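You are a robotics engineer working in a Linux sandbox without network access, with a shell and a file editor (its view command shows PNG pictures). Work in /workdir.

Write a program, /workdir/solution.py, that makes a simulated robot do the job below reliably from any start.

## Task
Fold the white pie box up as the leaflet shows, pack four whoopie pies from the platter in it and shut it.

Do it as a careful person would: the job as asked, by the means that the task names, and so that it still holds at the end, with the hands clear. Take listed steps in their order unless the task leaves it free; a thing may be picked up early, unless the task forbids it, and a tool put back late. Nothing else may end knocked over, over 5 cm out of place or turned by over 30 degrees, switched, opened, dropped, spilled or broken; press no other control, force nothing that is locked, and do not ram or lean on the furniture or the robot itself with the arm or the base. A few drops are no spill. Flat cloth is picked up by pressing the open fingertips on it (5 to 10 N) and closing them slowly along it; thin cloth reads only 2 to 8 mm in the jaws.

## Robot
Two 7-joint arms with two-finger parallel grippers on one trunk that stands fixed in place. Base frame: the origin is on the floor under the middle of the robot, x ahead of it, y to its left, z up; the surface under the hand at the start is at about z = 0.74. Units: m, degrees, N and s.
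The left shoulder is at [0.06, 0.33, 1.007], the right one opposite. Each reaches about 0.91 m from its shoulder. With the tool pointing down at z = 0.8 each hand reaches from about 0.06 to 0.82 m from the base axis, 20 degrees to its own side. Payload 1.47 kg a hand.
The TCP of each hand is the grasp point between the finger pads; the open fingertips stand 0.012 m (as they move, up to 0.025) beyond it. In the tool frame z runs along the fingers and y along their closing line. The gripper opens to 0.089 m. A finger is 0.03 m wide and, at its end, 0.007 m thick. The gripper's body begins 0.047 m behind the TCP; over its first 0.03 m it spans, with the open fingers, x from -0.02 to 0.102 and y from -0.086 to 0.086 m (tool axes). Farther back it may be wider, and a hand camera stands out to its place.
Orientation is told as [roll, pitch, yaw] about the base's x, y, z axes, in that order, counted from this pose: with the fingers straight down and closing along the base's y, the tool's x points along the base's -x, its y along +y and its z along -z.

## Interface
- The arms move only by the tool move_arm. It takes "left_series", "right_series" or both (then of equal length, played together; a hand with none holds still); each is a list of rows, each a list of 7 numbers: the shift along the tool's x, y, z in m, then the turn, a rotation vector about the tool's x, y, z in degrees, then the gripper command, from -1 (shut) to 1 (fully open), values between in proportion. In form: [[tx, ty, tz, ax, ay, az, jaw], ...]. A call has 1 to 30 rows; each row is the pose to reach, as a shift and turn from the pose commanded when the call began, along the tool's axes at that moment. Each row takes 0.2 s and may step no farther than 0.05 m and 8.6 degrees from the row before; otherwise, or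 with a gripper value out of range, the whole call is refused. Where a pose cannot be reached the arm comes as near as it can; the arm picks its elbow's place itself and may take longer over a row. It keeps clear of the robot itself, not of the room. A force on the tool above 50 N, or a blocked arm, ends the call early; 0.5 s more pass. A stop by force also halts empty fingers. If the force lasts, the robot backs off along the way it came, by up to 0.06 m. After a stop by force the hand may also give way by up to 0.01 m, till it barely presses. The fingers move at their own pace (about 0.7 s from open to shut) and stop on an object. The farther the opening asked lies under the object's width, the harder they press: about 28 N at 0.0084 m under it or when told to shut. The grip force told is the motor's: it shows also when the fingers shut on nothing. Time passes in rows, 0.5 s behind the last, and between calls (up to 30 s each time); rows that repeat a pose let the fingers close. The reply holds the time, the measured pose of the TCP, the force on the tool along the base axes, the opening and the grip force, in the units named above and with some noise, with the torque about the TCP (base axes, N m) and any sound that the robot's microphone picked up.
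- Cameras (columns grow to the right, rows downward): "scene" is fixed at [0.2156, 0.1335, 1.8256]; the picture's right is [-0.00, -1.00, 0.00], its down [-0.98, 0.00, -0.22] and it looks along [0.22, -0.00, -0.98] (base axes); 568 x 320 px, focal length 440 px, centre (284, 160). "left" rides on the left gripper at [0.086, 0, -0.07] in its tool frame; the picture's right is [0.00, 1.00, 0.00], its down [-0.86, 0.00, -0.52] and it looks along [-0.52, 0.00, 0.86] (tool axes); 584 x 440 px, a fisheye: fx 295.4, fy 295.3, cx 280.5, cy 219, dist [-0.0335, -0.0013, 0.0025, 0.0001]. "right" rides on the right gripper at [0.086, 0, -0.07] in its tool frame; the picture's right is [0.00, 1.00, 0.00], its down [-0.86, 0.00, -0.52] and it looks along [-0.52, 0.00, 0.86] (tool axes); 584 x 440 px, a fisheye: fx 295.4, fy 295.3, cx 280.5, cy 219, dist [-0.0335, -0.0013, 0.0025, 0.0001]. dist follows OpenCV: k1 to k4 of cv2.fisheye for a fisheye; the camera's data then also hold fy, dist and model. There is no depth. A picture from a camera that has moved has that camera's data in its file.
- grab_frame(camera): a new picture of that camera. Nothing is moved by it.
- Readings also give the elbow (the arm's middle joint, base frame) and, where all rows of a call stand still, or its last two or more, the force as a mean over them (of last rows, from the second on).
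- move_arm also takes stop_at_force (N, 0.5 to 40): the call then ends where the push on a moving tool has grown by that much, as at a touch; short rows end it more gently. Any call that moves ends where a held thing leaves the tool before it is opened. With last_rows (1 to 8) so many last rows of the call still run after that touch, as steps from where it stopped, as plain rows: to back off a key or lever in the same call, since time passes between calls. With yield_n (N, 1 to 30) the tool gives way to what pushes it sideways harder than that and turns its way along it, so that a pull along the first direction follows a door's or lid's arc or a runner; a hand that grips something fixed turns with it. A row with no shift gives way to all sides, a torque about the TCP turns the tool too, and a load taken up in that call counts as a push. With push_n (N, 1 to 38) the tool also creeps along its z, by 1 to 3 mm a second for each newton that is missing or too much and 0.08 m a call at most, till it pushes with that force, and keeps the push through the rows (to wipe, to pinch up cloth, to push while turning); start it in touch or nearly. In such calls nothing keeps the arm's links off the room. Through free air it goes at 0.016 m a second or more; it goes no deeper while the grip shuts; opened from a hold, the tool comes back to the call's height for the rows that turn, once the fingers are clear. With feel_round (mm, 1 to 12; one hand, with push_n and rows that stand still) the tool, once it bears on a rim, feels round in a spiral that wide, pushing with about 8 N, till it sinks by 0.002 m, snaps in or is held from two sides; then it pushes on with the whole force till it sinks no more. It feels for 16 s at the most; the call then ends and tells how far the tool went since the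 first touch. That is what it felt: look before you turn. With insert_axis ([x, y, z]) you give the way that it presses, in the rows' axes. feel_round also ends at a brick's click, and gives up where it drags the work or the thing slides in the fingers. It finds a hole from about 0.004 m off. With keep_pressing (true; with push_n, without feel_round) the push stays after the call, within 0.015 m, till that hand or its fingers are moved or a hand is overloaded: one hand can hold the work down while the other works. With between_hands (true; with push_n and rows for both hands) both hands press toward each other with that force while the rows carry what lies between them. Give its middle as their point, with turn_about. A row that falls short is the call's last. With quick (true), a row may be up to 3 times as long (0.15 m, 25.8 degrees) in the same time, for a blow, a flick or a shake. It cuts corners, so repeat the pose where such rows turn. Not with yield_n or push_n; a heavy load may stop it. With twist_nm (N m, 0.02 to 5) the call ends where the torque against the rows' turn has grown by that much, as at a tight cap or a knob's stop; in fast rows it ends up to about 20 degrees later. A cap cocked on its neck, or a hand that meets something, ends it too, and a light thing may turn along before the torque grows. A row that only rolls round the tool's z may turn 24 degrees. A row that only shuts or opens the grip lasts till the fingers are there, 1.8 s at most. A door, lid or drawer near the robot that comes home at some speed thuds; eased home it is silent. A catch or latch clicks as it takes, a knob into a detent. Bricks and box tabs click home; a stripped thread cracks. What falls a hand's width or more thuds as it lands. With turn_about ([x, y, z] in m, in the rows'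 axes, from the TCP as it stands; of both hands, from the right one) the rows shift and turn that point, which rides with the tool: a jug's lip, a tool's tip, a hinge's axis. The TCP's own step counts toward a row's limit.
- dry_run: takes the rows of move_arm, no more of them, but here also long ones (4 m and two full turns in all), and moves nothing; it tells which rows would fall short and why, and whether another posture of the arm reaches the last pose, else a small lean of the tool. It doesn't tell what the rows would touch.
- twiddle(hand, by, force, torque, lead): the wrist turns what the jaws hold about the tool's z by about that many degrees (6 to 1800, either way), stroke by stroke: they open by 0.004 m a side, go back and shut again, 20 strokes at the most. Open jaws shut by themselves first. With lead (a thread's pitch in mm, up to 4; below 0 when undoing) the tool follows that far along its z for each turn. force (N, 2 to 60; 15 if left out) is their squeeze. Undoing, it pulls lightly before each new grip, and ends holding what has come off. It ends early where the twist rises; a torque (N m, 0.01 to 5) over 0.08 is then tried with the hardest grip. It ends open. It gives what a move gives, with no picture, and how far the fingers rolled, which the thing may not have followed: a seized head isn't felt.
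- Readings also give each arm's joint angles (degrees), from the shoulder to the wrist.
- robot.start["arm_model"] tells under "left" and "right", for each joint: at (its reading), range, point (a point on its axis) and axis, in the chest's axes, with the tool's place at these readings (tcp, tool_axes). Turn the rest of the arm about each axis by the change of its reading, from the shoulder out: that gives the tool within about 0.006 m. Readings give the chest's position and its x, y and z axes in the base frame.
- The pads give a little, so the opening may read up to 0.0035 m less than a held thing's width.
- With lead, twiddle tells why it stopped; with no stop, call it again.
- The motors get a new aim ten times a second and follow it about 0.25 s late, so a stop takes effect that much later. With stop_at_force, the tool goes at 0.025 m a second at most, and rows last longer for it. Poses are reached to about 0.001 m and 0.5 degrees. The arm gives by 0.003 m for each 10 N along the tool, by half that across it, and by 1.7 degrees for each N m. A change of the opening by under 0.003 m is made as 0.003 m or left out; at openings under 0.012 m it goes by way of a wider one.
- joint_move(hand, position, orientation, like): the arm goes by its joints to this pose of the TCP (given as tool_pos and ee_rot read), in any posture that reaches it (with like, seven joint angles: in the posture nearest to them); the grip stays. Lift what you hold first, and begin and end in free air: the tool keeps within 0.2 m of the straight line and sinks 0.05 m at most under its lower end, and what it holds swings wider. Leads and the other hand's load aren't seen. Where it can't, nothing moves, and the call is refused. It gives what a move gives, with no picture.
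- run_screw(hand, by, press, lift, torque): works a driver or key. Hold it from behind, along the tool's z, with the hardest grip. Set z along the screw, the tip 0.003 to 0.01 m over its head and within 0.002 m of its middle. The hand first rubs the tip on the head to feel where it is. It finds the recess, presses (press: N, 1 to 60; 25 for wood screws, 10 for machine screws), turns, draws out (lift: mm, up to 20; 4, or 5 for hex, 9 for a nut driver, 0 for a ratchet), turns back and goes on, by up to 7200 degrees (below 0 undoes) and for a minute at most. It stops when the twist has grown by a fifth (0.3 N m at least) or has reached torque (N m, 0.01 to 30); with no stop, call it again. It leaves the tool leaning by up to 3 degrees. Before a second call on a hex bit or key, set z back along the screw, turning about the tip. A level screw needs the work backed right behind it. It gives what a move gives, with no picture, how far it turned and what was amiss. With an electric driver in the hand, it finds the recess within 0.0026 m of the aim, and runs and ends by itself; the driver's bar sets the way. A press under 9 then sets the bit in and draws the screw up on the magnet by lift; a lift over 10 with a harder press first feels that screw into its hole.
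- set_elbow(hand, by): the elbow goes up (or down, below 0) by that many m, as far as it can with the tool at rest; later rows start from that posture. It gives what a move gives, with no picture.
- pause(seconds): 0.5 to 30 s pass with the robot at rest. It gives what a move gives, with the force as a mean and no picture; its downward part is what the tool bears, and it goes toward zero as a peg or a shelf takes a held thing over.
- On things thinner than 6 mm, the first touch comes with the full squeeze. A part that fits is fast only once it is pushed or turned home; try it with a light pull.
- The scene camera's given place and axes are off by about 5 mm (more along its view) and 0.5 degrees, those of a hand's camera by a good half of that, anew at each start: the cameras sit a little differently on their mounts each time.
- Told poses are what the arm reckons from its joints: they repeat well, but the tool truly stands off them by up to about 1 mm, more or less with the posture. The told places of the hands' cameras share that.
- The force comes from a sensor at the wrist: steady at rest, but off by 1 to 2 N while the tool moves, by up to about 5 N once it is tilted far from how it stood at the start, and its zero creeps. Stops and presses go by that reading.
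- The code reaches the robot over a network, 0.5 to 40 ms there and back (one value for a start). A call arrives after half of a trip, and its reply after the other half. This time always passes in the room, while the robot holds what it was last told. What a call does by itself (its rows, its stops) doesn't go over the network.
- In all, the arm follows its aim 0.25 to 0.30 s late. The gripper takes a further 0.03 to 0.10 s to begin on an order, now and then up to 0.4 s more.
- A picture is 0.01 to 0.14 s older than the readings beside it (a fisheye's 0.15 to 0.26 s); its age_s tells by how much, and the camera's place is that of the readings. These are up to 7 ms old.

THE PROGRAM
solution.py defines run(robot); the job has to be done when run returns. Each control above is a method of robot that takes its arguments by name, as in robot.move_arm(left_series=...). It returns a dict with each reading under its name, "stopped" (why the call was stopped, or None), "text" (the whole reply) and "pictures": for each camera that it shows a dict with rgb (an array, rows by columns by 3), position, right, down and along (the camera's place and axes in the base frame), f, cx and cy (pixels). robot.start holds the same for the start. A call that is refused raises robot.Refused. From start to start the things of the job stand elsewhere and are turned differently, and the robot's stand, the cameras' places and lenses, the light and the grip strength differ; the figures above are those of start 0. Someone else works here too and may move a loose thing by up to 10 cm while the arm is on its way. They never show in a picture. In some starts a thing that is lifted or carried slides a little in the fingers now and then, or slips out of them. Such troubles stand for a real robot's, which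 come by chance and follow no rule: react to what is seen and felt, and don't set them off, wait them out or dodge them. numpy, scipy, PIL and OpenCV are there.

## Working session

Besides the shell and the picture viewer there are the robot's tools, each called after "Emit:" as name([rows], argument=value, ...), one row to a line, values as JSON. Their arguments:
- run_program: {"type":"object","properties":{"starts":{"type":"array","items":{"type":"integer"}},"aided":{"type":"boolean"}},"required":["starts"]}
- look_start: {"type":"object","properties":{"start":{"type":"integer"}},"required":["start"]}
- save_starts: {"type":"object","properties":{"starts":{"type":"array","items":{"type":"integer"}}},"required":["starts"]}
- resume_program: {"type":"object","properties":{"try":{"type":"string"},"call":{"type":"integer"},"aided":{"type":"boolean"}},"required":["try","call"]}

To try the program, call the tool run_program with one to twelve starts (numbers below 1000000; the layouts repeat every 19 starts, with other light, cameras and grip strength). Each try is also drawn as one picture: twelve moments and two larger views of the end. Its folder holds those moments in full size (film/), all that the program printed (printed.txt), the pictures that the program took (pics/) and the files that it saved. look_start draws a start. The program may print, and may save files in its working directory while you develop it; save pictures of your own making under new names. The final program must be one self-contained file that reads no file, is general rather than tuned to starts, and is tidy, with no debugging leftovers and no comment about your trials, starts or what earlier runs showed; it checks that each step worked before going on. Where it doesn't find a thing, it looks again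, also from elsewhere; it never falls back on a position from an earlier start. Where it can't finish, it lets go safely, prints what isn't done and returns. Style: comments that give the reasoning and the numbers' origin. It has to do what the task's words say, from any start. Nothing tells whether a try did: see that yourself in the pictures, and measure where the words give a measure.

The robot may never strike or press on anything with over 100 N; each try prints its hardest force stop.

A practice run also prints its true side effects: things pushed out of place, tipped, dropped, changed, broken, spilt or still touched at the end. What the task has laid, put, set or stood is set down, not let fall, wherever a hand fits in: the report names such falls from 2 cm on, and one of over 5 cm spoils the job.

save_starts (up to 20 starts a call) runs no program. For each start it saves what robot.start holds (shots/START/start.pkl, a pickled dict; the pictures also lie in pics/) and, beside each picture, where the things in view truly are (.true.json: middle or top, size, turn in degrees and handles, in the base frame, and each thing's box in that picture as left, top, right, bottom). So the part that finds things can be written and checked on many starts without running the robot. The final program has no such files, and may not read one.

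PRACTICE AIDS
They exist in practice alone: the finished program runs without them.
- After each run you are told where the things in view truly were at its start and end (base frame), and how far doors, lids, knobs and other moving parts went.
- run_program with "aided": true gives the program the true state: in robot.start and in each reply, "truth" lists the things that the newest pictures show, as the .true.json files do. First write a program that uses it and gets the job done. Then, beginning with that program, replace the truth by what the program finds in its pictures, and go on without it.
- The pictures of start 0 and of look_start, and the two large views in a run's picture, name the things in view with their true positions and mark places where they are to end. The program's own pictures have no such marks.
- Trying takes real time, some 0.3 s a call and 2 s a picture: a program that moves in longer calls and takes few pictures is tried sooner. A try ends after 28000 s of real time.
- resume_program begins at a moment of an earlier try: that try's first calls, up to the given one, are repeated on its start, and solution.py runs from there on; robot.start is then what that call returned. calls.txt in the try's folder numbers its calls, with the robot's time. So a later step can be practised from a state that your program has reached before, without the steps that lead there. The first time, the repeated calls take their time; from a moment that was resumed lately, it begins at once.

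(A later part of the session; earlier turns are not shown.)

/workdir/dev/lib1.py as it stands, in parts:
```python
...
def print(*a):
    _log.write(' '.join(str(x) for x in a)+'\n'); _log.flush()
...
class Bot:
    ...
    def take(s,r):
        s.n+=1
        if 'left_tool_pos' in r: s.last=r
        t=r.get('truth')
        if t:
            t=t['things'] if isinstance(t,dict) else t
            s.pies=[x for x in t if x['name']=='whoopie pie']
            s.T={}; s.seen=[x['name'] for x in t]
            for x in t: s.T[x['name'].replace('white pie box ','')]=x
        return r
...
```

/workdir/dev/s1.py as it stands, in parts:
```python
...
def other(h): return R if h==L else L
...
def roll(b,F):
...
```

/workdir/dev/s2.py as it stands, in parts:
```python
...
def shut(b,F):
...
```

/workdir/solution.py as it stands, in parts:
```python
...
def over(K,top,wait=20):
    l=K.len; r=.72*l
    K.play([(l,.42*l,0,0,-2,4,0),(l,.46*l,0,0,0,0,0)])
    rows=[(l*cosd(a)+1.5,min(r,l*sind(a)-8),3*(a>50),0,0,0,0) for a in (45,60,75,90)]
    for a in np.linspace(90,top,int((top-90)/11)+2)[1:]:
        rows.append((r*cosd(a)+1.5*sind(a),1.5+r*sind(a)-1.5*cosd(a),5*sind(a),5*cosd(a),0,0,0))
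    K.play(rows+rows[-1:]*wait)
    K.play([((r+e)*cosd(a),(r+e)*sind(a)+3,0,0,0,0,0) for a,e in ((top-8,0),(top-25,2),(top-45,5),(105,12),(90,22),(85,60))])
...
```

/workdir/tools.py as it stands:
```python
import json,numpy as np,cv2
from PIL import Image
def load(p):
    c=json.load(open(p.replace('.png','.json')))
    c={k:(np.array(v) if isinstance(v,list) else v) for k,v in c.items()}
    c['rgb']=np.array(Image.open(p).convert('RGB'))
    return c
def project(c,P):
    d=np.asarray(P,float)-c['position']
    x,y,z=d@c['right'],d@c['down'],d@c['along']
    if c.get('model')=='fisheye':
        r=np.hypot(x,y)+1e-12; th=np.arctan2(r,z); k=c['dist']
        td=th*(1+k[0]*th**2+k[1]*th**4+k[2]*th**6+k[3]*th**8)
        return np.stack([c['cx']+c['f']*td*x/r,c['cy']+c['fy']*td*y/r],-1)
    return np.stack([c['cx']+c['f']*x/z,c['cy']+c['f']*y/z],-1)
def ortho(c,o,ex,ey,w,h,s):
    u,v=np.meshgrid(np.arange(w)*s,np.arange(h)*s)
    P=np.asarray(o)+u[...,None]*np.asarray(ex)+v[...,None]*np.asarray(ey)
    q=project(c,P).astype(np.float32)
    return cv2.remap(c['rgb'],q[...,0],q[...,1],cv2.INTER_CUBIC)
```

View /tmp/v/a.png

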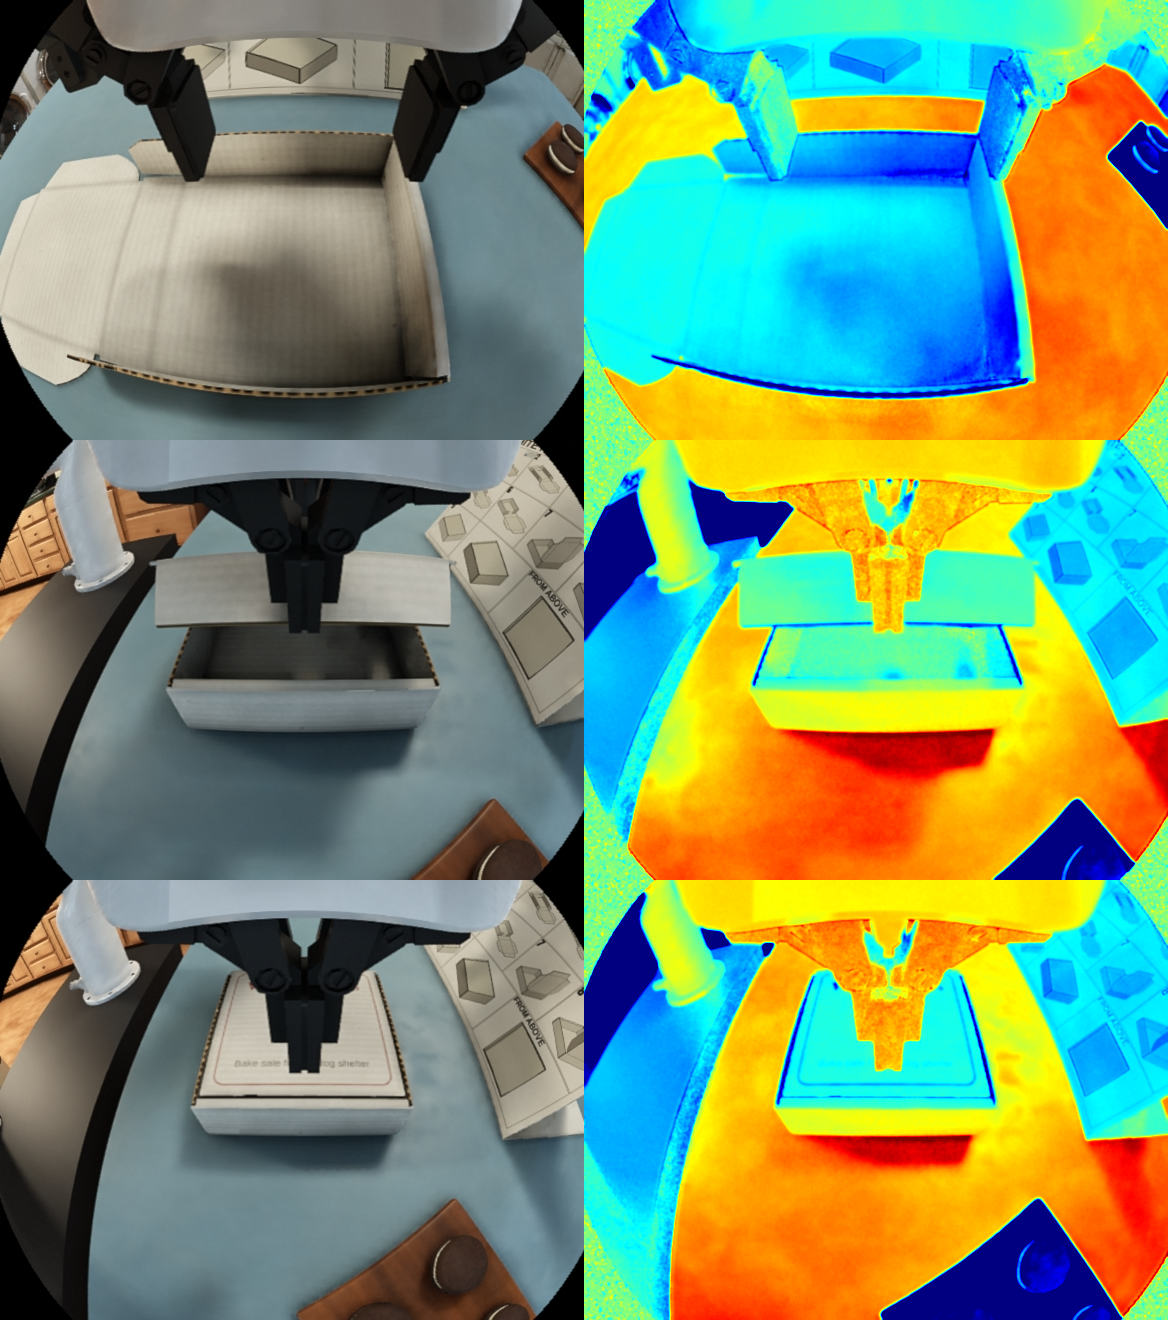

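```bash
cd /workdir; mkdir -p src; cat > src/a_model.py <<'E'
"""Fold the pie box, pack four whoopie pies in it and shut it.

Lengths are in mm, angles in degrees and forces in N. In the box's own frame the origin lies on
the table under the middle of the base, v runs towards the lid and u across, away from the robot.
"""
import itertools
import re

import cv2
import numpy as np
from scipy.spatial.transform import Rotation

L, R = 'left', 'right'
TABLE = 740.0
UP = np.array([0.0, 0.0, 1.0])


class Trouble(Exception):
    """A step did not go as planned; the hands let go, look again and may retry."""


# ---------------------------------------------------------------------------------- geometry

def vec(*values):
    return np.array(values, float)


def sind(angle):
    return np.sin(np.radians(angle))


def cosd(angle):
    return np.cos(np.radians(angle))


def about(axis, angle):
    return Rotation.from_rotvec(np.asarray(axis, float) * angle, degrees=True).as_matrix()


def rx(angle):
    return about((1, 0, 0), angle)


def rz(angle):
    return about(UP, angle)


DOWN = np.diag([-1.0, 1.0, -1.0])  # the tool's axes at roll, pitch and yaw 0


def tip_reach(opening):
    """How far the fingertips stand beyond the TCP: they swing on 55 mm links, from 12 mm when
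    wide open to 25 mm when nearly shut."""
    return np.sqrt(55 ** 2 - (opening / 2 - 9) ** 2) - 30.04


def shifted(pose, by):
    return pose[0] + by, pose[1], pose[2]


class Frame:
    """A place and heading on the table."""

    def __init__(self, x, y, yaw=0.0):
        self.place = vec(x, y, yaw)
        self.origin = vec(x, y, TABLE)
        self.yaw = yaw
        self.axes = rz(yaw)

    def world(self, points):
        return self.origin + np.asarray(points, float) @ self.axes.T

    def local(self, points):
        return (np.asarray(points, float) - self.origin) @ self.axes

    def pose(self, tips, turn=np.eye(3), opening=0.0):
        """The hand's (TCP, axes, opening) that puts the middle of its fingertips at a point."""
        axes = self.axes @ turn @ DOWN
        return self.world(tips) - tip_reach(opening) * axes[:, 2], axes, opening

    def towards(self, other, step):
        """Frames from here to the other; a degree of turn counts as 5 mm of travel."""
        change = other.place - self.place
        count = int(max(np.hypot(*change[:2]), 5 * abs(change[2])) / step) + 1
        return [Frame(*(self.place + change * k / count)) for k in range(1, count + 1)]


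# ---------------------------------------------------------------------------------- the blank

CARD = 3.0
NEAR, FAR = -1, 1
SIDE_NAME = {NEAR: 'near', FAR: 'far'}


def blank_panels():
    """name: (parent, point on the crease, way out from it, outline), all as the blank lies flat.
    The sizes were measured on close pictures of the blank."""
    def band(v0, half0, v1, half1):
        return [(-half0, v0), (half0, v0), (half1, v1), (-half1, v1)]

    panels = {
        'base': (None, None, None, band(-96.5, 91.5, 96.5, 91.5)),
        'front wall': ('base', (0, -96.5), (0, -1), band(-96.5, 92.5, -147.7, 92.5)),
        'wall top': ('front wall', (0, -147.7), (0, -1), band(-147.7, 89, -154.7, 89)),
        'inner wall': ('wall top', (0, -154.7), (0, -1), band(-154.7, 89, -204.5, 86)),
        'back wall': ('base', (0, 96.5), (0, 1), band(96.5, 92.5, 147.7, 92.5)),
        'lid': ('back wall', (0, 147.7), (0, 1), band(147.7, 87, 330.5, 87)),
        'flap': ('lid', (0, 330.5), (0, 1), band(330.5, 81, 373, 70)),
    }
    for sign, name in SIDE_NAME.items():
        def mirror(*outline):
            return [(sign * u, v) for u, v in outline]

        side = name + ' side'
        panels[side] = ('base', (sign * 91.5, 0), (sign, 0),
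                        mirror((91.5, -95), (142, -95), (142, 94), (91.5, 94)))
        panels[name + ' front ear'] = (side, (0, -93.5), (0, -1), mirror(
            (94.5, -93.5), (141, -93.5), (141, -134), (131, -154), (94.5, -154)))
        panels[name + ' back ear'] = (side, (0, 92), (0, 1), mirror(
            (94, 92), (140, 92), (140, 132), (130, 152), (94, 152)))
        panels[name + ' wing'] = ('lid', (sign * 87, 0), (sign, 0), mirror(
            (87, 153), (94, 155), (103, 160), (113, 170), (129.5, 200), (129.5, 307), (87, 324)))
        panels[name + ' tab'] = ('inner wall', None, None, mirror(
            (33, -200), (67, -200), (67, -207.5), (33, -207.5)))
    return panels


PANELS = blank_panels()
CORNERS = {name: np.array([(u, v, z) for u, v in panel[3] for z in (0, CARD)], float)
           for name, panel in PANELS.items()}


class Box(Frame):
    """The box as last seen: where it stands and how far each crease is folded."""

    def __init__(self, x, y, yaw, folds=None):
        super().__init__(x, y, yaw)
        self.folds = dict(folds or {name: 0.0 for name, panel in PANELS.items() if panel[1]})

    def folded(self, changes):
        return Box(*self.place, {**self.folds, **changes})

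    def corners(self):
        """Each panel's corners in the base frame; the creases lie halfway through the card."""
        placed = {None: (self.axes, self.origin)}
        for name, (parent, crease, out, _) in PANELS.items():
            axes, origin = placed[parent]
            if self.folds.get(name):
                turn, pivot = about((out[1], -out[0], 0), self.folds[name]), vec(*crease, CARD / 2)
                axes, origin = axes @ turn, origin + axes @ (pivot - turn @ pivot)
            placed[name] = axes, origin
        return {name: placed[name][1] + CORNERS[name] @ placed[name][0].T for name in PANELS}

E
cat > src/b_vision.py <<'E'

# ---------------------------------------------------------------------------------- seeing

CELL = 3.0                           # the table is mapped in cells of this size,
MAP_CORNER = vec(100, -520)          # from this corner on, over all that the arms can work on
MAP_SHAPE = (250, 460)
MAP_POINTS = np.dstack([*(MAP_CORNER[:, None, None] + CELL * np.indices(MAP_SHAPE)),
                        np.full(MAP_SHAPE, TABLE)])
GRIPPER_ROW = 375                    # the gripper's body fills a hand's picture from this row on
MOUNT_SPREAD = vec(2.5, 2.5, 4, 0.3, 0.3, 0.3)  # stated error of a hand camera's place and axes


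def cells(points):
    """(column, row) in the map."""
    return ((np.asarray(points)[..., :2] - MAP_CORNER) / CELL)[..., ::-1]


def sample(image, at):
    at = np.asarray(at, np.float32)
    return cv2.remap(image, at[..., 0], at[..., 1], cv2.INTER_LINEAR)


def fill(polygons):
    mask = np.zeros(MAP_SHAPE, np.uint8)
    for polygon in polygons:
        hull = cv2.convexHull(np.round(cells(polygon) * 16).astype(np.int32))
        cv2.fillConvexPoly(mask, hull, 1, shift=4)
    return mask


def grown(mask, by):
    size = 2 * int(round(abs(by) / CELL)) + 1
    disc = cv2.getStructuringElement(cv2.MORPH_ELLIPSE, (size, size))
    return (cv2.dilate if by > 0 else cv2.erode)(mask.astype(np.uint8), disc)


class View:
    """A hand camera's picture. The table is blue, the card neutral and the platter and pies brown,
    so blueness tells them apart in any shade; its levels are taken from the picture itself."""

    def __init__(self, hand, picture, mount):
        self.hand, self.picture = hand, picture
        self.rgb = np.asarray(picture['rgb'], np.float32).copy()
        self.rgb[GRIPPER_ROW:] = 0
        self.remount(mount)
        red, _, blue = self.from_above().transpose(2, 0, 1)
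        blueness = (blue - red) / (blue + red + 10)
        work = (np.abs(MAP_POINTS[..., :2] - (430, 200)) < (200, 480)).all(-1)
        self.dark = 0.2 * np.percentile(red[work], 95)
        plain = work & (blue > self.dark) & (blueness > -0.22)
        if plain.sum() < 1000:
            raise Trouble('the table is not in view')
        levels = np.percentile(blueness[plain], (10, 80))
        for _ in range(3):
            bluer = blueness[plain] > levels.mean()
            levels = vec(np.median(blueness[plain][~bluer]), np.median(blueness[plain][bluer]))
        self.table_ratio = (1 - levels[1]) / (1 + levels[1])
        self.contrast = levels[1] - levels[0]
        # Glare bleaches the table to about 0.4 of the contrast, so the divide lies below that.
        rise = (blueness - levels[0]) / self.contrast
        self.cardness = np.clip((0.3 - rise) / 0.12, -1, 1) * (blue > self.dark) * (rise > -1.5)

    def remount(self, mount):
        """Correct the camera's told place and axes by a shift and a turn in its own axes."""
        told = np.array([self.picture[key] for key in ('right', 'down', 'along')])
        self.eye = np.array(self.picture['position']) * 1000 + mount[:3] @ told
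        self.axes = about(mount[3:], 1) @ told

    def pixels(self, points):
        x, y, z = np.moveaxis((points - self.eye) @ self.axes.T, -1, 0)
        lens, radius = self.picture, np.hypot(x, y) + 1e-9
        angle = np.arctan2(radius, z)
        scale = angle * np.polyval([*lens['dist'][::-1], 1], angle ** 2) / radius
        return np.stack([lens['cx'] + lens['f'] * scale * x, lens['cy'] + lens['fy'] * scale * y], -1)

    def from_above(self, height=0.0):
        return cv2.GaussianBlur(sample(self.rgb, self.pixels(MAP_POINTS + height * UP)), (0, 0), 0.7)

    def shadow(self, points):
        """Where on the table the camera sees these points."""
        scale = (self.eye[2] - TABLE) / np.maximum(self.eye[2] - points[..., 2:], 20)
        return self.eye[:2] + (points[..., :2] - self.eye[:2]) * scale

    def silhouette(self, box):
        return fill(self.shadow(corners) for corners in box.corners().values())

    def rim(self, box):
        """Points on the box's outline against the table, each as a blend of two of its corners,
        with the way along the outline and the way out of it."""
        corners, hulls, first = list(box.corners().values()), [], 0
        flat = self.shadow(np.vstack(corners))
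        ends, blend = [], []
        for panel in corners:
            own = flat[first:first + len(panel)].astype(np.float32)
            hull = first + cv2.convexHull(own, clockwise=False, returnPoints=False)[:, 0]
            hulls.append(flat[hull])
            first += len(panel)
            for a, b in zip(hull, np.roll(hull, -1)):
                count = int(np.linalg.norm(panel[a - first] - panel[b - first]) / 6)
                ends += [(a, b)] * count
                blend += [(k + 0.5) / count for k in range(count)]
        ends, blend = np.array(ends), np.array(blend)[:, None]
        along = flat[ends[:, 1]] - flat[ends[:, 0]]
        along /= np.linalg.norm(along, axis=1, keepdims=True) + 1e-9
        out = along[:, ::-1] * (1, -1)
        at = self.shadow(blended(box, ends, blend))
        probes = at[:, None] + out[:, None] * vec(1, 4, 8)[:, None]
        free = np.ones(len(at), bool)
        for hull in hulls:
            inward = (np.roll(hull, -1, 0) - hull)[:, ::-1] * (-1, 1)
            free &= ~(probes @ inward.T >= (hull * inward).sum(1)).all(-1).any(-1)
        return ends[free], blend[free], at[free], along[free], out[free]

    def edges(self, box, reach):
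        """Look across the outline for the step from card to table, up to reach pixels away."""
        ends, blend, *flat = self.rim(box)
        at, along, out = (np.c_[part, np.zeros(len(part))] for part in flat)
        start = self.pixels(at + TABLE * UP)
        normal = (self.pixels(at + along + TABLE * UP) - start)[:, ::-1] * (1, -1)
        normal *= np.sign((normal * (self.pixels(at + out + TABLE * UP) - start)).sum(1))[:, None]
        normal /= np.linalg.norm(normal, axis=1, keepdims=True) + 1e-9
        offsets = np.arange(-reach - 4, reach + 4.1, 0.5)
        line = start[:, None] + normal[:, None] * offsets[:, None]
        rgb = sum(sample(self.rgb, line + k * normal[:, None, ::-1] * (1, -1)) for k in (-1.5, 0, 1.5)) / 3
        # This mix is zero on the table, lit or shaded, and blurs evenly across an edge.
        warmth = rgb[..., 0] - self.table_ratio * rgb[..., 2]
        weights = np.exp(-(np.arange(1, 9) / 4.0) ** 2) * np.arange(1, 9)
        size = len(offsets) - 16
        step = sum(w * (warmth[:, 8 - k:8 - k + size] - warmth[:, 8 + k:8 + k + size])
                   for k, w in enumerate(weights / weights.sum(), 1))
        rows, best = np.arange(len(step)), step[:, 1:-1].argmax(1) + 1
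        before, peak, after = (step[rows, best + k] for k in (-1, 0, 1))
        found = offsets[8 + best] + 0.25 * (after - before) / np.maximum(2 * peak - before - after, 1e-6)
        inside, outside = rgb[rows, best + 1], rgb[rows, best + 15]
        lit = rgb[..., 2].min(1) > self.dark
        on_table = warmth[rows, best + 15] < 1.4 * self.contrast * outside[:, 2]
        good = (lit & on_table & (peak >= np.maximum(before, after))
                & (peak > 0.4 * self.contrast * np.maximum(inside[:, 2], outside[:, 2])))
        target = start + normal * found[:, None]
        return Edges(self, ends[good], blend[good], normal[good], target[good], lit.sum())


def blended(box, ends, blend):
    corners = np.vstack(list(box.corners().values()))
    return corners[ends[:, 0]] * (1 - blend) + corners[ends[:, 1]] * blend


class Edges:
    """Places in one picture where the card's edge was found, matched to points of the model."""

    def __init__(self, view, ends, blend, normal, target, sought):
        self.view, self.ends, self.blend = view, ends, blend
        self.normal, self.target, self.sought = normal, target, sought

    def misses(self, box):
        pixels = self.view.pixels(blended(box, self.ends, self.blend))
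        return ((pixels - self.target) * self.normal).sum(1)


def fit_box(views, box, spread, mounts=None):
    """Fit the box's outline to the pictures. spread tells how far each crease that is to be
    fitted may be off; with mounts, the cameras' mounting errors are fitted too. Returns the box
    and the share of its outline that lies within 1.5 pixels of an edge."""
    names, hands = list(spread), list(mounts or ())
    prior = np.r_[box.place, [box.folds[name] for name in names], np.zeros(6 * len(hands))]
    loose = np.r_[100, 100, 30, list(spread.values()), np.tile(MOUNT_SPREAD, len(hands))]

    def apply(state):
        for hand, mount in zip(hands, state[3 + len(names):].reshape(-1, 6)):
            mounts[hand] = mount
        for view in views if hands else ():
            view.remount(mounts[view.hand])
        return Box(*state[:3], {**box.folds, **dict(zip(names, state[3:]))})

    def misses(state):
        trial = apply(state)
        return np.concatenate([part.misses(trial) for part in edges])

    state = prior.copy()
    for reach in (12, 8, 5, 3, 3):
        edges = [view.edges(apply(state), reach) for view in views]
        miss = misses(state)
        slopes = np.array([misses(state + 0.01 * unit) - miss for unit in np.eye(len(state))]).T / 0.01
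        change = np.zeros(len(state))
        for scale in (reach / 2, reach / 3, reach / 4, reach / 4):
            # Neighbouring points share their errors, so each counts as if good to 2 pixels only.
            weighted = slopes.T / (1 + ((miss + slopes @ change) / scale) ** 2) / 2 ** 2
            change = np.linalg.solve(weighted @ slopes + np.diag(loose ** -2.0),
                                     (prior - state) / loose ** 2 - weighted @ miss)
        state = state + change
    close = (np.abs(misses(state)) < 1.5).sum()
    return apply(state), close / max(sum(part.sought for part in edges), 60)


def search_box(views, box, turns):
    """Slide the box's silhouette over the whole table, at each of these headings, to where its
    rim best divides card from table. Upright panels shift with the viewpoint, hence two rounds."""
    margin = 100
    maps = [np.pad(view.cardness.astype(np.float32), margin) for view in views]
    for _ in range(2):
        found = []
        for yaw in turns:
            trial, score = Box(*box.place[:2], yaw, box.folds), 0
            for view, cardness in zip(views, maps):
                mask = view.silhouette(trial)
                rim = 2.0 * mask - grown(mask, -15) - grown(mask, 15)
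                score = score + cv2.matchTemplate(cardness, rim.astype(np.float32), cv2.TM_CCORR)
            offset = np.array(np.unravel_index(score.argmax(), score.shape)) - margin
            found.append((score.max(), *(box.place[:2] + CELL * offset), yaw))
        box = Box(*max(found)[1:], box.folds)
        turns = box.yaw + vec(-4, -2, 0, 2, 4)
    return box


def scan_fold(views, box, name, angles):
    """The angle of one crease at which the silhouette covers most card and least table."""
    def score(angle):
        trial = box.folded({name: angle})
        return sum((view.silhouette(trial) * view.cardness).sum() for view in views)

    return box.folded({name: max(angles, key=score)})

E
cat > dev/tv.py <<'E'
import sys,json,time,glob; sys.path.insert(0,'/workdir')
exec(open('/workdir/src/a_model.py').read()+open('/workdir/src/b_vision.py').read())
import tools
from PIL import Image
np.set_printoptions(suppress=True,precision=2,linewidth=200)
def draw(v,box,s=2):
    im=cv2.resize(v.picture['rgb'],None,fx=s,fy=s,interpolation=cv2.INTER_CUBIC)
    ends,blend,at,al,out=v.rim(box)
    for p in v.pixels(np.c_[at,np.full(len(at),TABLE)]): cv2.circle(im,tuple(np.round((p+.5)*s-.5).astype(int).tolist()),1,(255,0,0),-1)
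    e=v.edges(box,3)
    for p in e.target: cv2.circle(im,tuple(np.round((p+.5)*s-.5).astype(int).tolist()),1,(0,255,0),-1)
    return im[::-1,::-1]
E
cat > /tmp/v/t.py <<'E'
exec(open('/workdir/dev/tv.py').read())
res=[]
for s in range(19):
    t0=time.time()
    mounts={L:np.zeros(6),R:np.zeros(6)}
    V=[View(h,tools.load(f'shots/{s}/pics/000_{h}.png'),mounts[h]) for h in (L,R)]
    b=search_box(V,Box(430,200,0),np.arange(-45,46,5)); p0=b.place
    b,q=fit_box(V,b,{},mounts)
    T=[t for c in ('scene','left') for t in json.load(open(f'shots/{s}/pics/000_{c}.true.json'))['things'] if t['name']=='white pie box'][0]
    tr=vec(T['centre'][0]*1000,T['centre'][1]*1000,T['yaw'])
    print(s,p0-tr,b.place-tr,'%.2f'%q,mounts[L],mounts[R],'%.1fs'%(time.time()-t0), '%.2f'%V[0].contrast)
    e=V[0].edges(b,4); flat=blended(Box(0,0,0),e.ends,e.blend); res.append(np.c_[flat[:,:2],e.misses(b)])
    if s==0: Image.fromarray(draw(V[0],b)).save('/tmp/v/a.png')
res=np.vstack(res); print(res[:,2].mean(),res[:,2].std())
im=np.zeros((700,1300,3),np.uint8); key=np.round(res[:,:2]/12).astype(int)
for k in np.unique(key,axis=0):
    m=(key==k).all(1)
    if m.sum()>5:
        u,v=res[m,:2].mean(0); r=-np.median(res[m,2]); cv2.putText(im,'%d'%round(r*10),(int(800-v*2.1),int(350-u*2.1)),0,.38,(255,80,80) if r>0 else (80,255,255),1)
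Image.fromarray(im).save('/tmp/v/b.png')
E
python /tmp/v/t.py
```

```text
0 [-1.  1.  0.] [-1.6   0.9  -0.28] 1.00 [ 0.71 -0.38  0.85 -0.01  0.18 -0.  ] [-0.71  0.49 -1.33  0.05 -0.05  0.06] 0.5s 0.15
1 [-4.  4. -1.] [-2.03  2.49 -0.3 ] 1.00 [ 1.96 -1.42  5.55 -0.12 -0.01 -0.16] [-1.96  0.41 -1.25  0.18  0.09  0.2 ] 0.5s 0.13
2 [-3.  2.  0.] [-3.18 -0.65 -0.37] 1.00 [ 0.98 -0.19 -6.89 -0.09 -0.06 -0.03] [-0.98  1.16  2.85  0.13  0.15 -0.15] 0.5s 0.14
3 [ 0.  4. -1.] [ 1.22 -0.06  0.24] 0.99 [ 1.41 -0.33 -1.37  0.02  0.02 -0.06] [-1.41 -0.44  4.65  0.05  0.27  0.1 ] 0.5s 0.12
4 [-1.  0.  0.] [-1.54  0.55 -0.36] 1.00 [ 1.77 -0.36  4.54  0.01  0.09  0.1 ] [-1.78 -0.75  0.2   0.    0.1   0.15] 0.5s 0.14
5 [-1.  2.  0.] [-0.42  2.02 -0.15] 0.92 [-0.19  0.15 -3.94 -0.05  0.11 -0.13] [ 0.19  0.08  2.96  0.08 -0.    0.13] 0.4s 0.14
6 [ 4. -5.  1.] [ 0.75 -2.54 -0.26] 0.95 [ 1.11 -0.82  1.35 -0.18 -0.08 -0.04] [-1.11  1.11 -2.56  0.08 -0.05 -0.06] 0.5s 0.14
7 [-2.  5. -1.] [-2.26  2.8   0.  ] 0.99 [-1.61 -0.12  2.21 -0.17  0.12  0.11] [ 1.61 -0.89  2.07 -0.13 -0.13 -0.04] 0.5s 0.11
8 [-2.  2.  0.] [-1.18  1.04 -0.25] 0.99 [ 0.32 -0.7  -0.74 -0.06  0.06  0.02] [-0.32  0.48  1.68  0.12  0.1  -0.03] 0.5s 0.16
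9 [1. 2. 0.] [-1.09  2.41  0.  ] 0.99 [ 0.59  1.82 -2.96  0.    0.04  0.01] [-0.59 -1.02 -0.41 -0.05 -0.15  0.05] 0.5s 0.13
10 [ 4. -2.  1.] [3.85 0.89 0.09] 1.00 [ 0.57  0.6   3.23  0.   -0.22  0.11] [-0.57 -1.63  1.11 -0.12  0.02 -0.1 ] 0.5s 0.17
11 [ 2. -4.  0.] [ 2.76  0.08 -0.25] 1.00 [-0.07  1.38 -1.66  0.07  0.   -0.04] [ 0.07 -0.32 -2.86 -0.03 -0.19  0.02] 0.5s 0.12
12 [-2.  3.  0.] [ 1.41  1.21 -0.18] 0.99 [-0.52  1.9   5.75  0.2   0.03  0.04] [ 0.52 -2.22 -4.4  -0.18 -0.33  0.19] 0.4s 0.15
13 [-2. -5.  0.] [-0.66 -1.55  0.15] 0.99 [-0.55  2.14 -3.66  0.06  0.02  0.02] [ 0.54 -0.68 -2.54  0.02 -0.16  0.02] 0.5s 0.14
14 [ 0. -4.  0.] [ 0.42  0.74 -0.27] 0.95 [-0.24  2.   -3.35  0.12 -0.06  0.02] [ 0.24 -0.21 -4.23 -0.04 -0.28 -0.12] 0.5s 0.12
15 [-5. -1.  0.] [-2.22  0.24  0.35] 1.00 [ 1.08 -0.93 -2.46 -0.03 -0.05  0.09] [-1.08  1.47  0.18  0.24  0.06 -0.25] 0.5s 0.16
16 [-2.  2.  0.] [-2.36 -0.77 -0.16] 1.00 [-0.34 -0.79  1.78 -0.13  0.06 -0.13] [ 0.34 -0.6   4.14  0.03  0.15  0.22] 0.5s 0.15
17 [-2.  4.  0.] [-0.82  2.19 -0.4 ] 0.99 [-0.08  0.4  -4.28 -0.02 -0.14  0.03] [ 0.07 -0.38  4.17  0.    0.14 -0.08] 0.5s 0.19
18 [0. 1. 0.] [ 1.02  2.97 -0.24] 1.00 [ 0.62  1.15  0.53  0.13 -0.03  0.04] [-0.62 -0.74 -2.28 -0.1  -0.03  0.03] 0.5s 0.16
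-0.011527817608039989 0.30707912264744874
```

View /tmp/v/a.png

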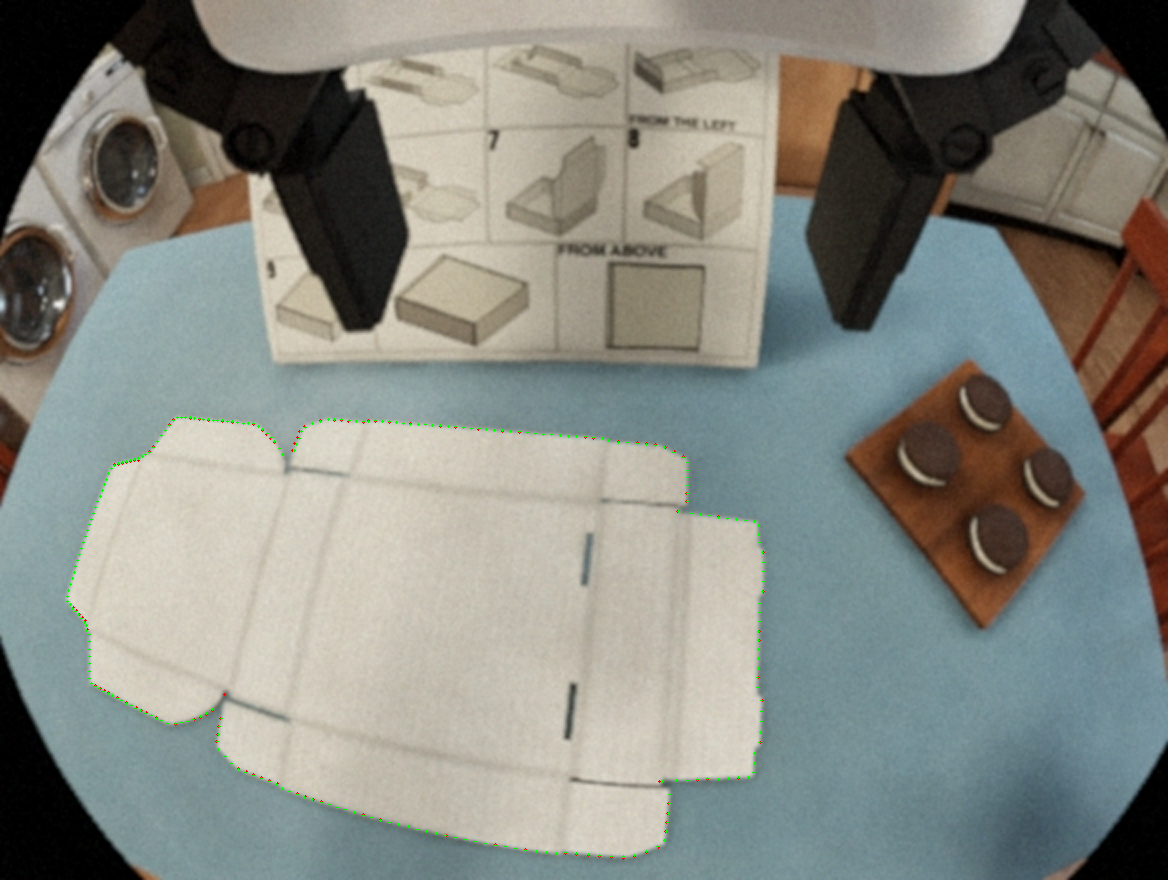

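View /tmp/v/b.png

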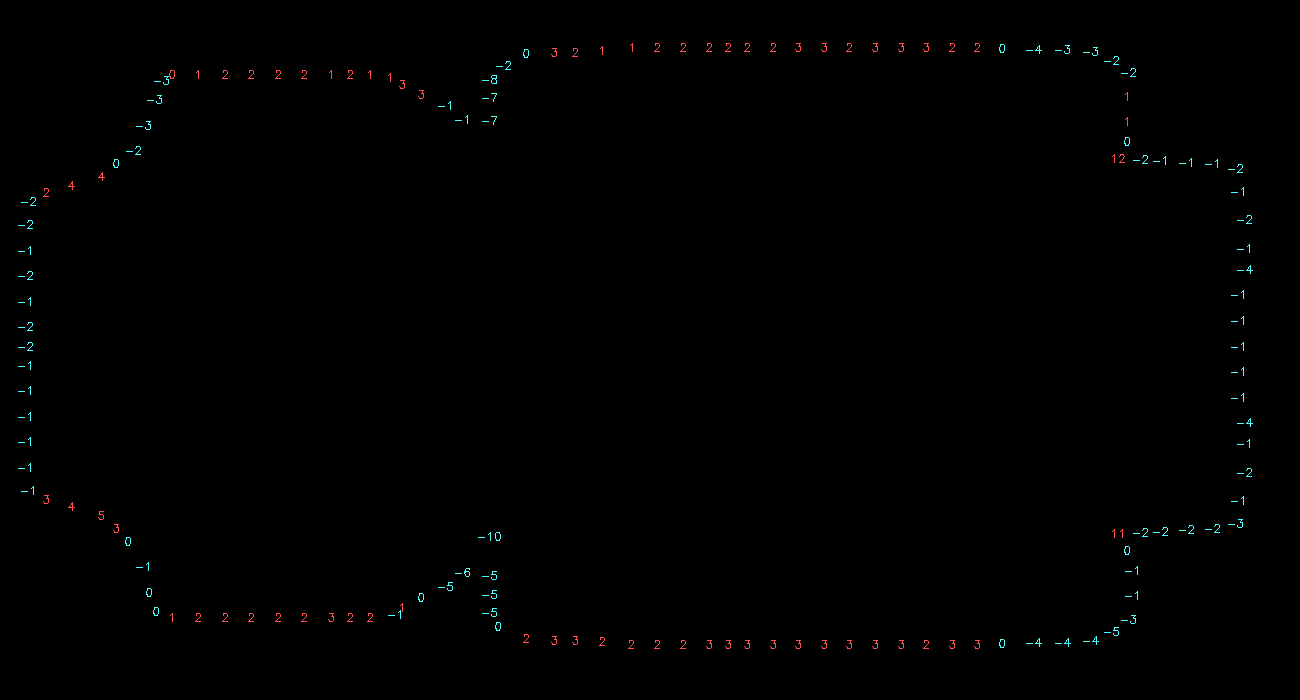

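```bash
cd /workdir; cat > /tmp/v/t.py <<'E'
import sys; sys.path.insert(0,'/workdir')
from tools import *
ims=[]
for p in ['runs/034_start0/pics/292_right.png','runs/034_start0/pics/325_right.png','runs/033_start0/pics/305_right.png']:
    c=load(p); c['position']=np.array([.086,0,-.07]); c['right']=np.array([0,1.,0]); a=np.radians(31); c['down']=np.array([-np.cos(a),0,-np.sin(a)]); c['along']=np.array([-np.sin(a),0,np.cos(a)])
    im=ortho(c,(0.014,-0.08,-0.06),(0,1,0),(0,0,1),640,440,0.00025)
    im=(255*(im/255.)**.5).astype(np.uint8)
    for k in range(0,640,40): cv2.line(im,(k,0),(k,440),(255,0,0),1); cv2.putText(im,str(k//4-80),(k,12),0,.4,(255,255,0))
    for k in range(0,440,40): cv2.line(im,(0,k),(640,k),(255,0,0),1); cv2.putText(im,str(k//4-60),(0,k+12),0,.4,(255,255,0))
    ims.append(im)
Image.fromarray(np.hstack(ims)).save('/tmp/v/a.png')
E
python /tmp/v/t.py
```

```text
(no output)
```

View /tmp/v/a.png

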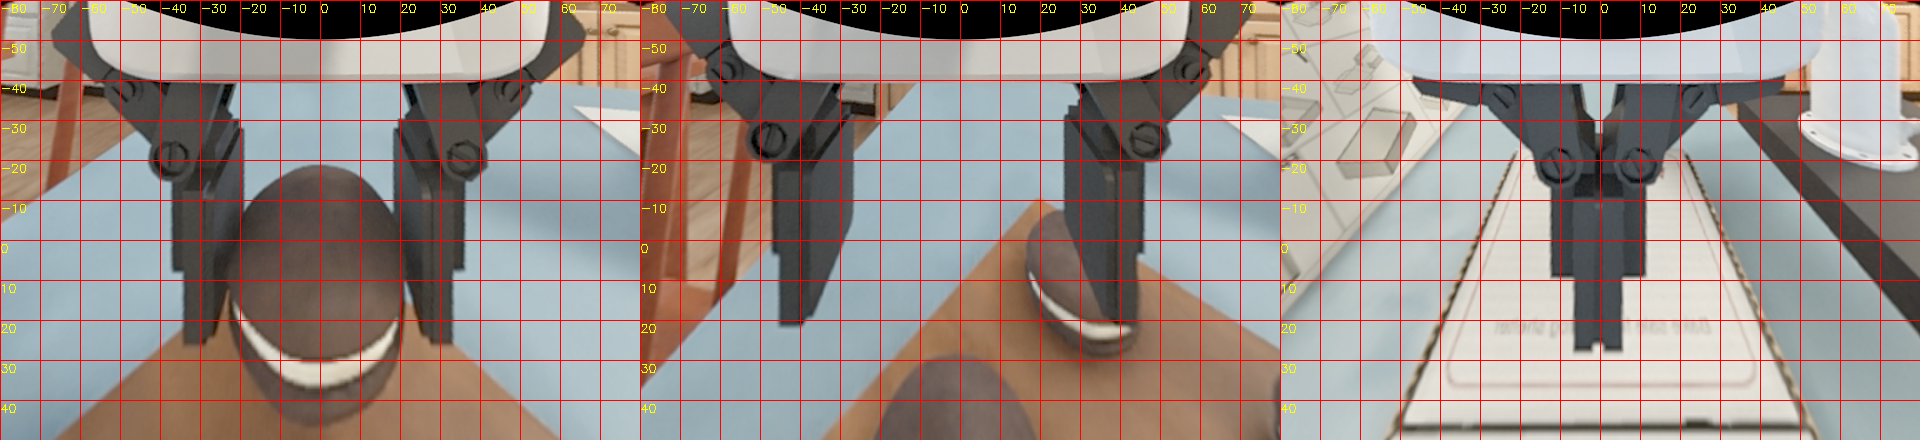

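```bash
cd /workdir; sed -i 's/(130, 152), (94, 152)))/(130, 151.3), (94, 151.3)))/' src/a_model.py; cat > src/c_ground.py <<'E'

class Ground:
    """Which parts of the table are free, gathered from all looks so far."""

    def __init__(self):
        self.table = np.zeros(MAP_SHAPE, bool)
        self.free = np.zeros(MAP_SHAPE, bool)

    def add(self, views, box):
        hidden = [grown(view.silhouette(box), 9) > 0 for view in views]
        blue = np.any([view.cardness < -0.5 for view in views], 0)
        other = np.any([view.seen & ~mask for view, mask in zip(views, hidden)], 0)
        self.table |= blue
        self.free = blue | np.all(hidden, 0) | ((self.free | np.any(hidden, 0)) & ~other)

    def room(self):
        """Two maps of distance: to the things on the table, and to the table's edge."""
        def distance(mask):
            mask = mask.astype(np.uint8)
            return CELL * (cv2.distanceTransform(mask, cv2.DIST_L2, 5)
                           - cv2.distanceTransform(1 - mask, cv2.DIST_L2, 5) - 0.5)

        solid = grown(grown(self.table, -12), 12)
        top = fill([MAP_POINTS[solid > 0]])
        things = grown(top, -9) & ~cv2.medianBlur(self.free.astype(np.uint8), 5)
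        return distance(things == 0), distance(top)


def patch(u0, u1, v0, v1):
    return np.array([(u, v, 0) for u in np.linspace(u0, u1, 5) for v in np.linspace(v0, v1, 9)])


# The table that the fingers need beside the card in each step. Half of a fingertip may stand
# over the near edge; on the far side the whole hand has to pass the leaflet.
FOOTROOM = {
    'near side': patch(-170, -142, -30, 30),
    'far side': patch(142, 186, -35, 35),
    'front wall': patch(-35, 35, -250, -205),
    'near wing': patch(-158, -130, 215, 275),
    'far wing': patch(130, 174, 210, 280),
    'flap': patch(-35, 35, 373, 415),
    'front grip': patch(-25, 25, -120, -96),
}
BASE = patch(-92, 92, -97, 97)


def plan_move(ground, box, needs, wishes, best_y):
    """Frames along which to slide the box so that the next step has room, and if possible the
    later ones too; none if it is well placed. The window for the place is where both arms reach
    every grip of those steps."""
    things, edge = ground.room()
    outline = np.vstack([corners[:-2] + k * (corners[2:] - corners[:-2])
                         for corners in Box(0, 0, 0, box.folds).corners().values()
                         for k in np.linspace(0, 1, 12)])

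    def least(room, frame, points):
        return sample(room, cells(frame.world(points))[None]).min()

    def clearance(frame, steps):
        feet = np.vstack([BASE] + [FOOTROOM[step] for step in steps])
        return min(least(things, frame, outline), least(things, frame, feet), least(edge, frame, feet))

    def best(steps):
        def merit(frame):
            return min(clearance(frame, steps), 18) - np.abs(frame.place - ideal) @ (0.05, 0.1, 0.4)

        return max((Frame(*(ideal + change)) for change in itertools.product(
            range(-50, 61, 5), range(-20, 41, 10), range(-8, 9, 4))), key=merit)

    ideal = vec(425, best_y, 0)
    if (np.abs(box.place - ideal - (5, 10, 0)) < (60, 35, 10)).all() and clearance(box, needs) > 3:
        return []
    goal = best(needs + wishes)
    if clearance(goal, needs + wishes) < 7:
        goal = best(needs)
    if clearance(goal, needs) < 0:
        raise Trouble('there is no room on the table to work on the box')

    def way(back, aside, turned):
        via = Frame(*(box.place + (-back, aside, turned * (goal.yaw - box.yaw))))
        return box.towards(via, 10) + via.towards(goal, 10) if back or aside else box.towards(goal, 10)

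    def safety(frames):
        # The start can't be chosen, so near it the card only has to come no closer to anything.
        rooms = [min(least(things, frame, outline), least(edge, frame, BASE) + 40) for frame in frames]
        return min(np.min(rooms + 2.0 * np.maximum(0, 4 - np.arange(len(rooms)))), 10) - 0.1 * len(frames)

    return max(itertools.starmap(way, itertools.product((0, 20, 40, -20), (0, 20, 40), (0, 0.5))), key=safety)

E
python - <<'E'
s=open('/workdir/src/b_vision.py').read()
s=s.replace("""        self.cardness = np.clip((0.3 - rise) / 0.12, -1, 1) * (blue > self.dark) * (rise > -1.5)
""","""        self.seen = np.maximum(red, blue) > self.dark
        self.cardness = np.clip((0.3 - rise) / 0.12, -1, 1) * (blue > self.dark) * (rise > -1.5)
""")
open('/workdir/src/b_vision.py','w').write(s)
E
cat > src/d_arms.py <<'E'

# ---------------------------------------------------------------------------------- moving

WIDE = 88.9  # the gripper's full opening


class Arms:
    """Moves the hands through poses (TCP, tool axes, opening) given in the base frame."""

    def __init__(self, robot):
        self.robot, self.reply = robot, robot.start
        self.aim = {hand: (*self.measured(hand), self.opening(hand)) for hand in (L, R)}
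        self.pressing = set()
        self.clicks = 0

    def measured(self, hand):
        turn = Rotation.from_euler('xyz', self.reply[hand + '_ee_rot'], degrees=True)
        return 1000 * np.array(self.reply[hand + '_tool_pos']), turn.as_matrix() @ DOWN

    def opening(self, hand):
        return 1000 * self.reply[hand + '_opening']

    def force(self, hand):
        return np.array(self.reply.get(hand + '_mean force', self.reply[hand + '_wrist_force']))

    def tips(self, hand):
        position, axes = self.measured(hand)
        return position + tip_reach(self.opening(hand)) * axes[:, 2]

    def picture(self, hand):
        return self.robot.grab_frame(camera=hand)['pictures'][hand]

    def give(self, hand):
        """The tool's shift per newton in this posture. Springy joints account for most of it; the
        figures are fitted to presses on the table. Aiming off by this times a force applies it."""
        model = self.robot.start['arm_model'][hand]
        turn, shift, axes, points = np.eye(3), np.zeros(3), [], []
        changes = np.subtract(self.reply[hand + '_joint angles'], model['at'])
        for axis, point, change in zip(model['axis'], model['point'], changes):
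            axes.append(turn @ axis)
            points.append(turn @ point + shift)
            joint = about(axes[-1], change)
            turn, shift = joint @ turn, joint @ (shift - points[-1]) + points[-1]
        levers = np.cross(axes, turn @ model['tcp'] + shift - np.array(points)).T
        along = self.aim[hand][1][:, 2]
        return (levers * 1300 / vec(1500, 1500, 1000, 1000, 1000, 800, 800) @ levers.T
                + 0.16 * np.eye(3) + 0.08 * np.outer(along, along))

    def play(self, paths, carrying=False, **options):
        """Play one pose a row for each hand. Returns whether the robot stopped early."""
        # A hand that gets no rows relaxes, so one that presses is told to stay.
        paths = {**{hand: [self.aim[hand]] for hand in self.pressing}, **paths}
        count = max(map(len, paths.values()))
        paths = {hand: list(path) + [path[-1]] * (count - len(path)) for hand, path in paths.items()}
        done = resumed = 0
        while done < count:
            series = {hand + '_series': [self.row(hand, pose) for pose in path[done:done + 30]]
                      for hand, path in paths.items()}
            self.reply = self.robot.move_arm(**series, **options)
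            self.clicks += self.reply['text'].count('click')
            for hand, path in paths.items():
                self.aim[hand] = path[done:done + 30][-1]
            why = self.reply['stopped']
            if not why:
                done += 30
                continue
            for hand in paths:  # a stop makes the measured poses the commanded ones
                position, axes = self.measured(hand)
                same = Rotation.from_matrix(self.aim[hand][1].T @ axes).magnitude() < np.radians(1)
                self.aim[hand] = position, self.aim[hand][1] if same else axes, self.aim[hand][2]
            row = re.search(r'row (\d+)', why)
            if 'held thing' in why and carrying:
                return True
            if 'held thing' in why and row and resumed < 3:
                # Card that gives between the fingers can be taken for a lost load.
                done, resumed = done + int(row[1]) - 1, resumed + 1
                paths = self.rejoin(paths, done)
                count = len(next(iter(paths.values())))
            elif 'stop_at_force' in options and 'limit' not in why:
                return True
            else:
                raise Trouble(why)
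        return False

    def rejoin(self, paths, row):
        """Put in the rows that lead from where the hands stopped back to their paths."""
        leads = {hand: self.route(hand, [path[row]])[:-1] for hand, path in paths.items()}
        count = max(map(len, leads.values()))
        return {hand: path[:row] + leads[hand] + [path[row]] * (count - len(leads[hand])) + path[row:]
                for hand, path in paths.items()}

    def row(self, hand, pose):
        position, axes, _ = self.aim[hand]
        return [*((pose[0] - position) @ axes / 1000).tolist(),
                *Rotation.from_matrix(axes.T @ pose[1]).as_rotvec(degrees=True).tolist(),
                float(np.clip(2 * pose[2] / WIDE - 1, -1, 1))]

    def route(self, hand, poses, step=45):
        """Straight lines through the poses, within the 50 mm and 8.6 degrees that a row may go."""
        rows, (start, axes, _) = [], self.aim[hand]
        for position, goal, opening in poses:
            turn = Rotation.from_matrix(axes.T @ goal).as_rotvec(degrees=True)
            count = int(max(np.linalg.norm(position - start) / step, np.linalg.norm(turn) / 8) - 1e-6) + 1
            rows += [(start + (position - start) * k, axes @ about(turn, k), opening)
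                     for k in np.arange(1, count + 1) / count]
            start, axes = position, goal
        return rows

    def go_both(self, ways, step=45, wait=0, **options):
        paths = {hand: self.route(hand, poses, step) for hand, poses in ways.items()}
        return self.play({hand: path + path[-1:] * wait for hand, path in paths.items()}, **options)

    def go(self, hand, *poses, **options):
        return self.go_both({hand: poses}, **options)

    def offset(self, hand, by):
        return shifted(self.aim[hand], np.asarray(by, float))

    def raised(self, hand, height):
        """The present pose with the fingertips at least this high over the table."""
        position, axes, opening = self.aim[hand]
        return self.offset(hand, UP * max(0, TABLE + height - position[2] - tip_reach(opening) * axes[2, 2]))

    def jaw(self, hand, opening, wait=2):
        self.go(hand, (*self.aim[hand][:2], opening), wait=wait)

    def touch(self, hand, depth=15):
        """Go down until the fingertips bear 2 N; returns their height over the table."""
        if not self.go(hand, self.offset(hand, -depth * UP), step=5, stop_at_force=2):
            raise Trouble('the fingertips met nothing')
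        return self.tips(hand)[2] - TABLE

    def press(self, hand, force):
        """Press down from a touch and stay so. Returns a function giving the pose that adds a
        further force to the press."""
        touching, give = self.aim[hand], self.give(hand)

        def pushing(extra=0):
            return shifted(touching, give @ (extra - force * UP))

        self.go(hand, pushing(), step=4)
        self.pressing.add(hand)
        return pushing

    def ease(self, hand):
        """Take a press back straight off the card; going up from the aim would drag it along."""
        self.pressing.discard(hand)
        self.go(hand, (self.measured(hand)[0] + 3 * UP, *self.aim[hand][1:]), step=5)

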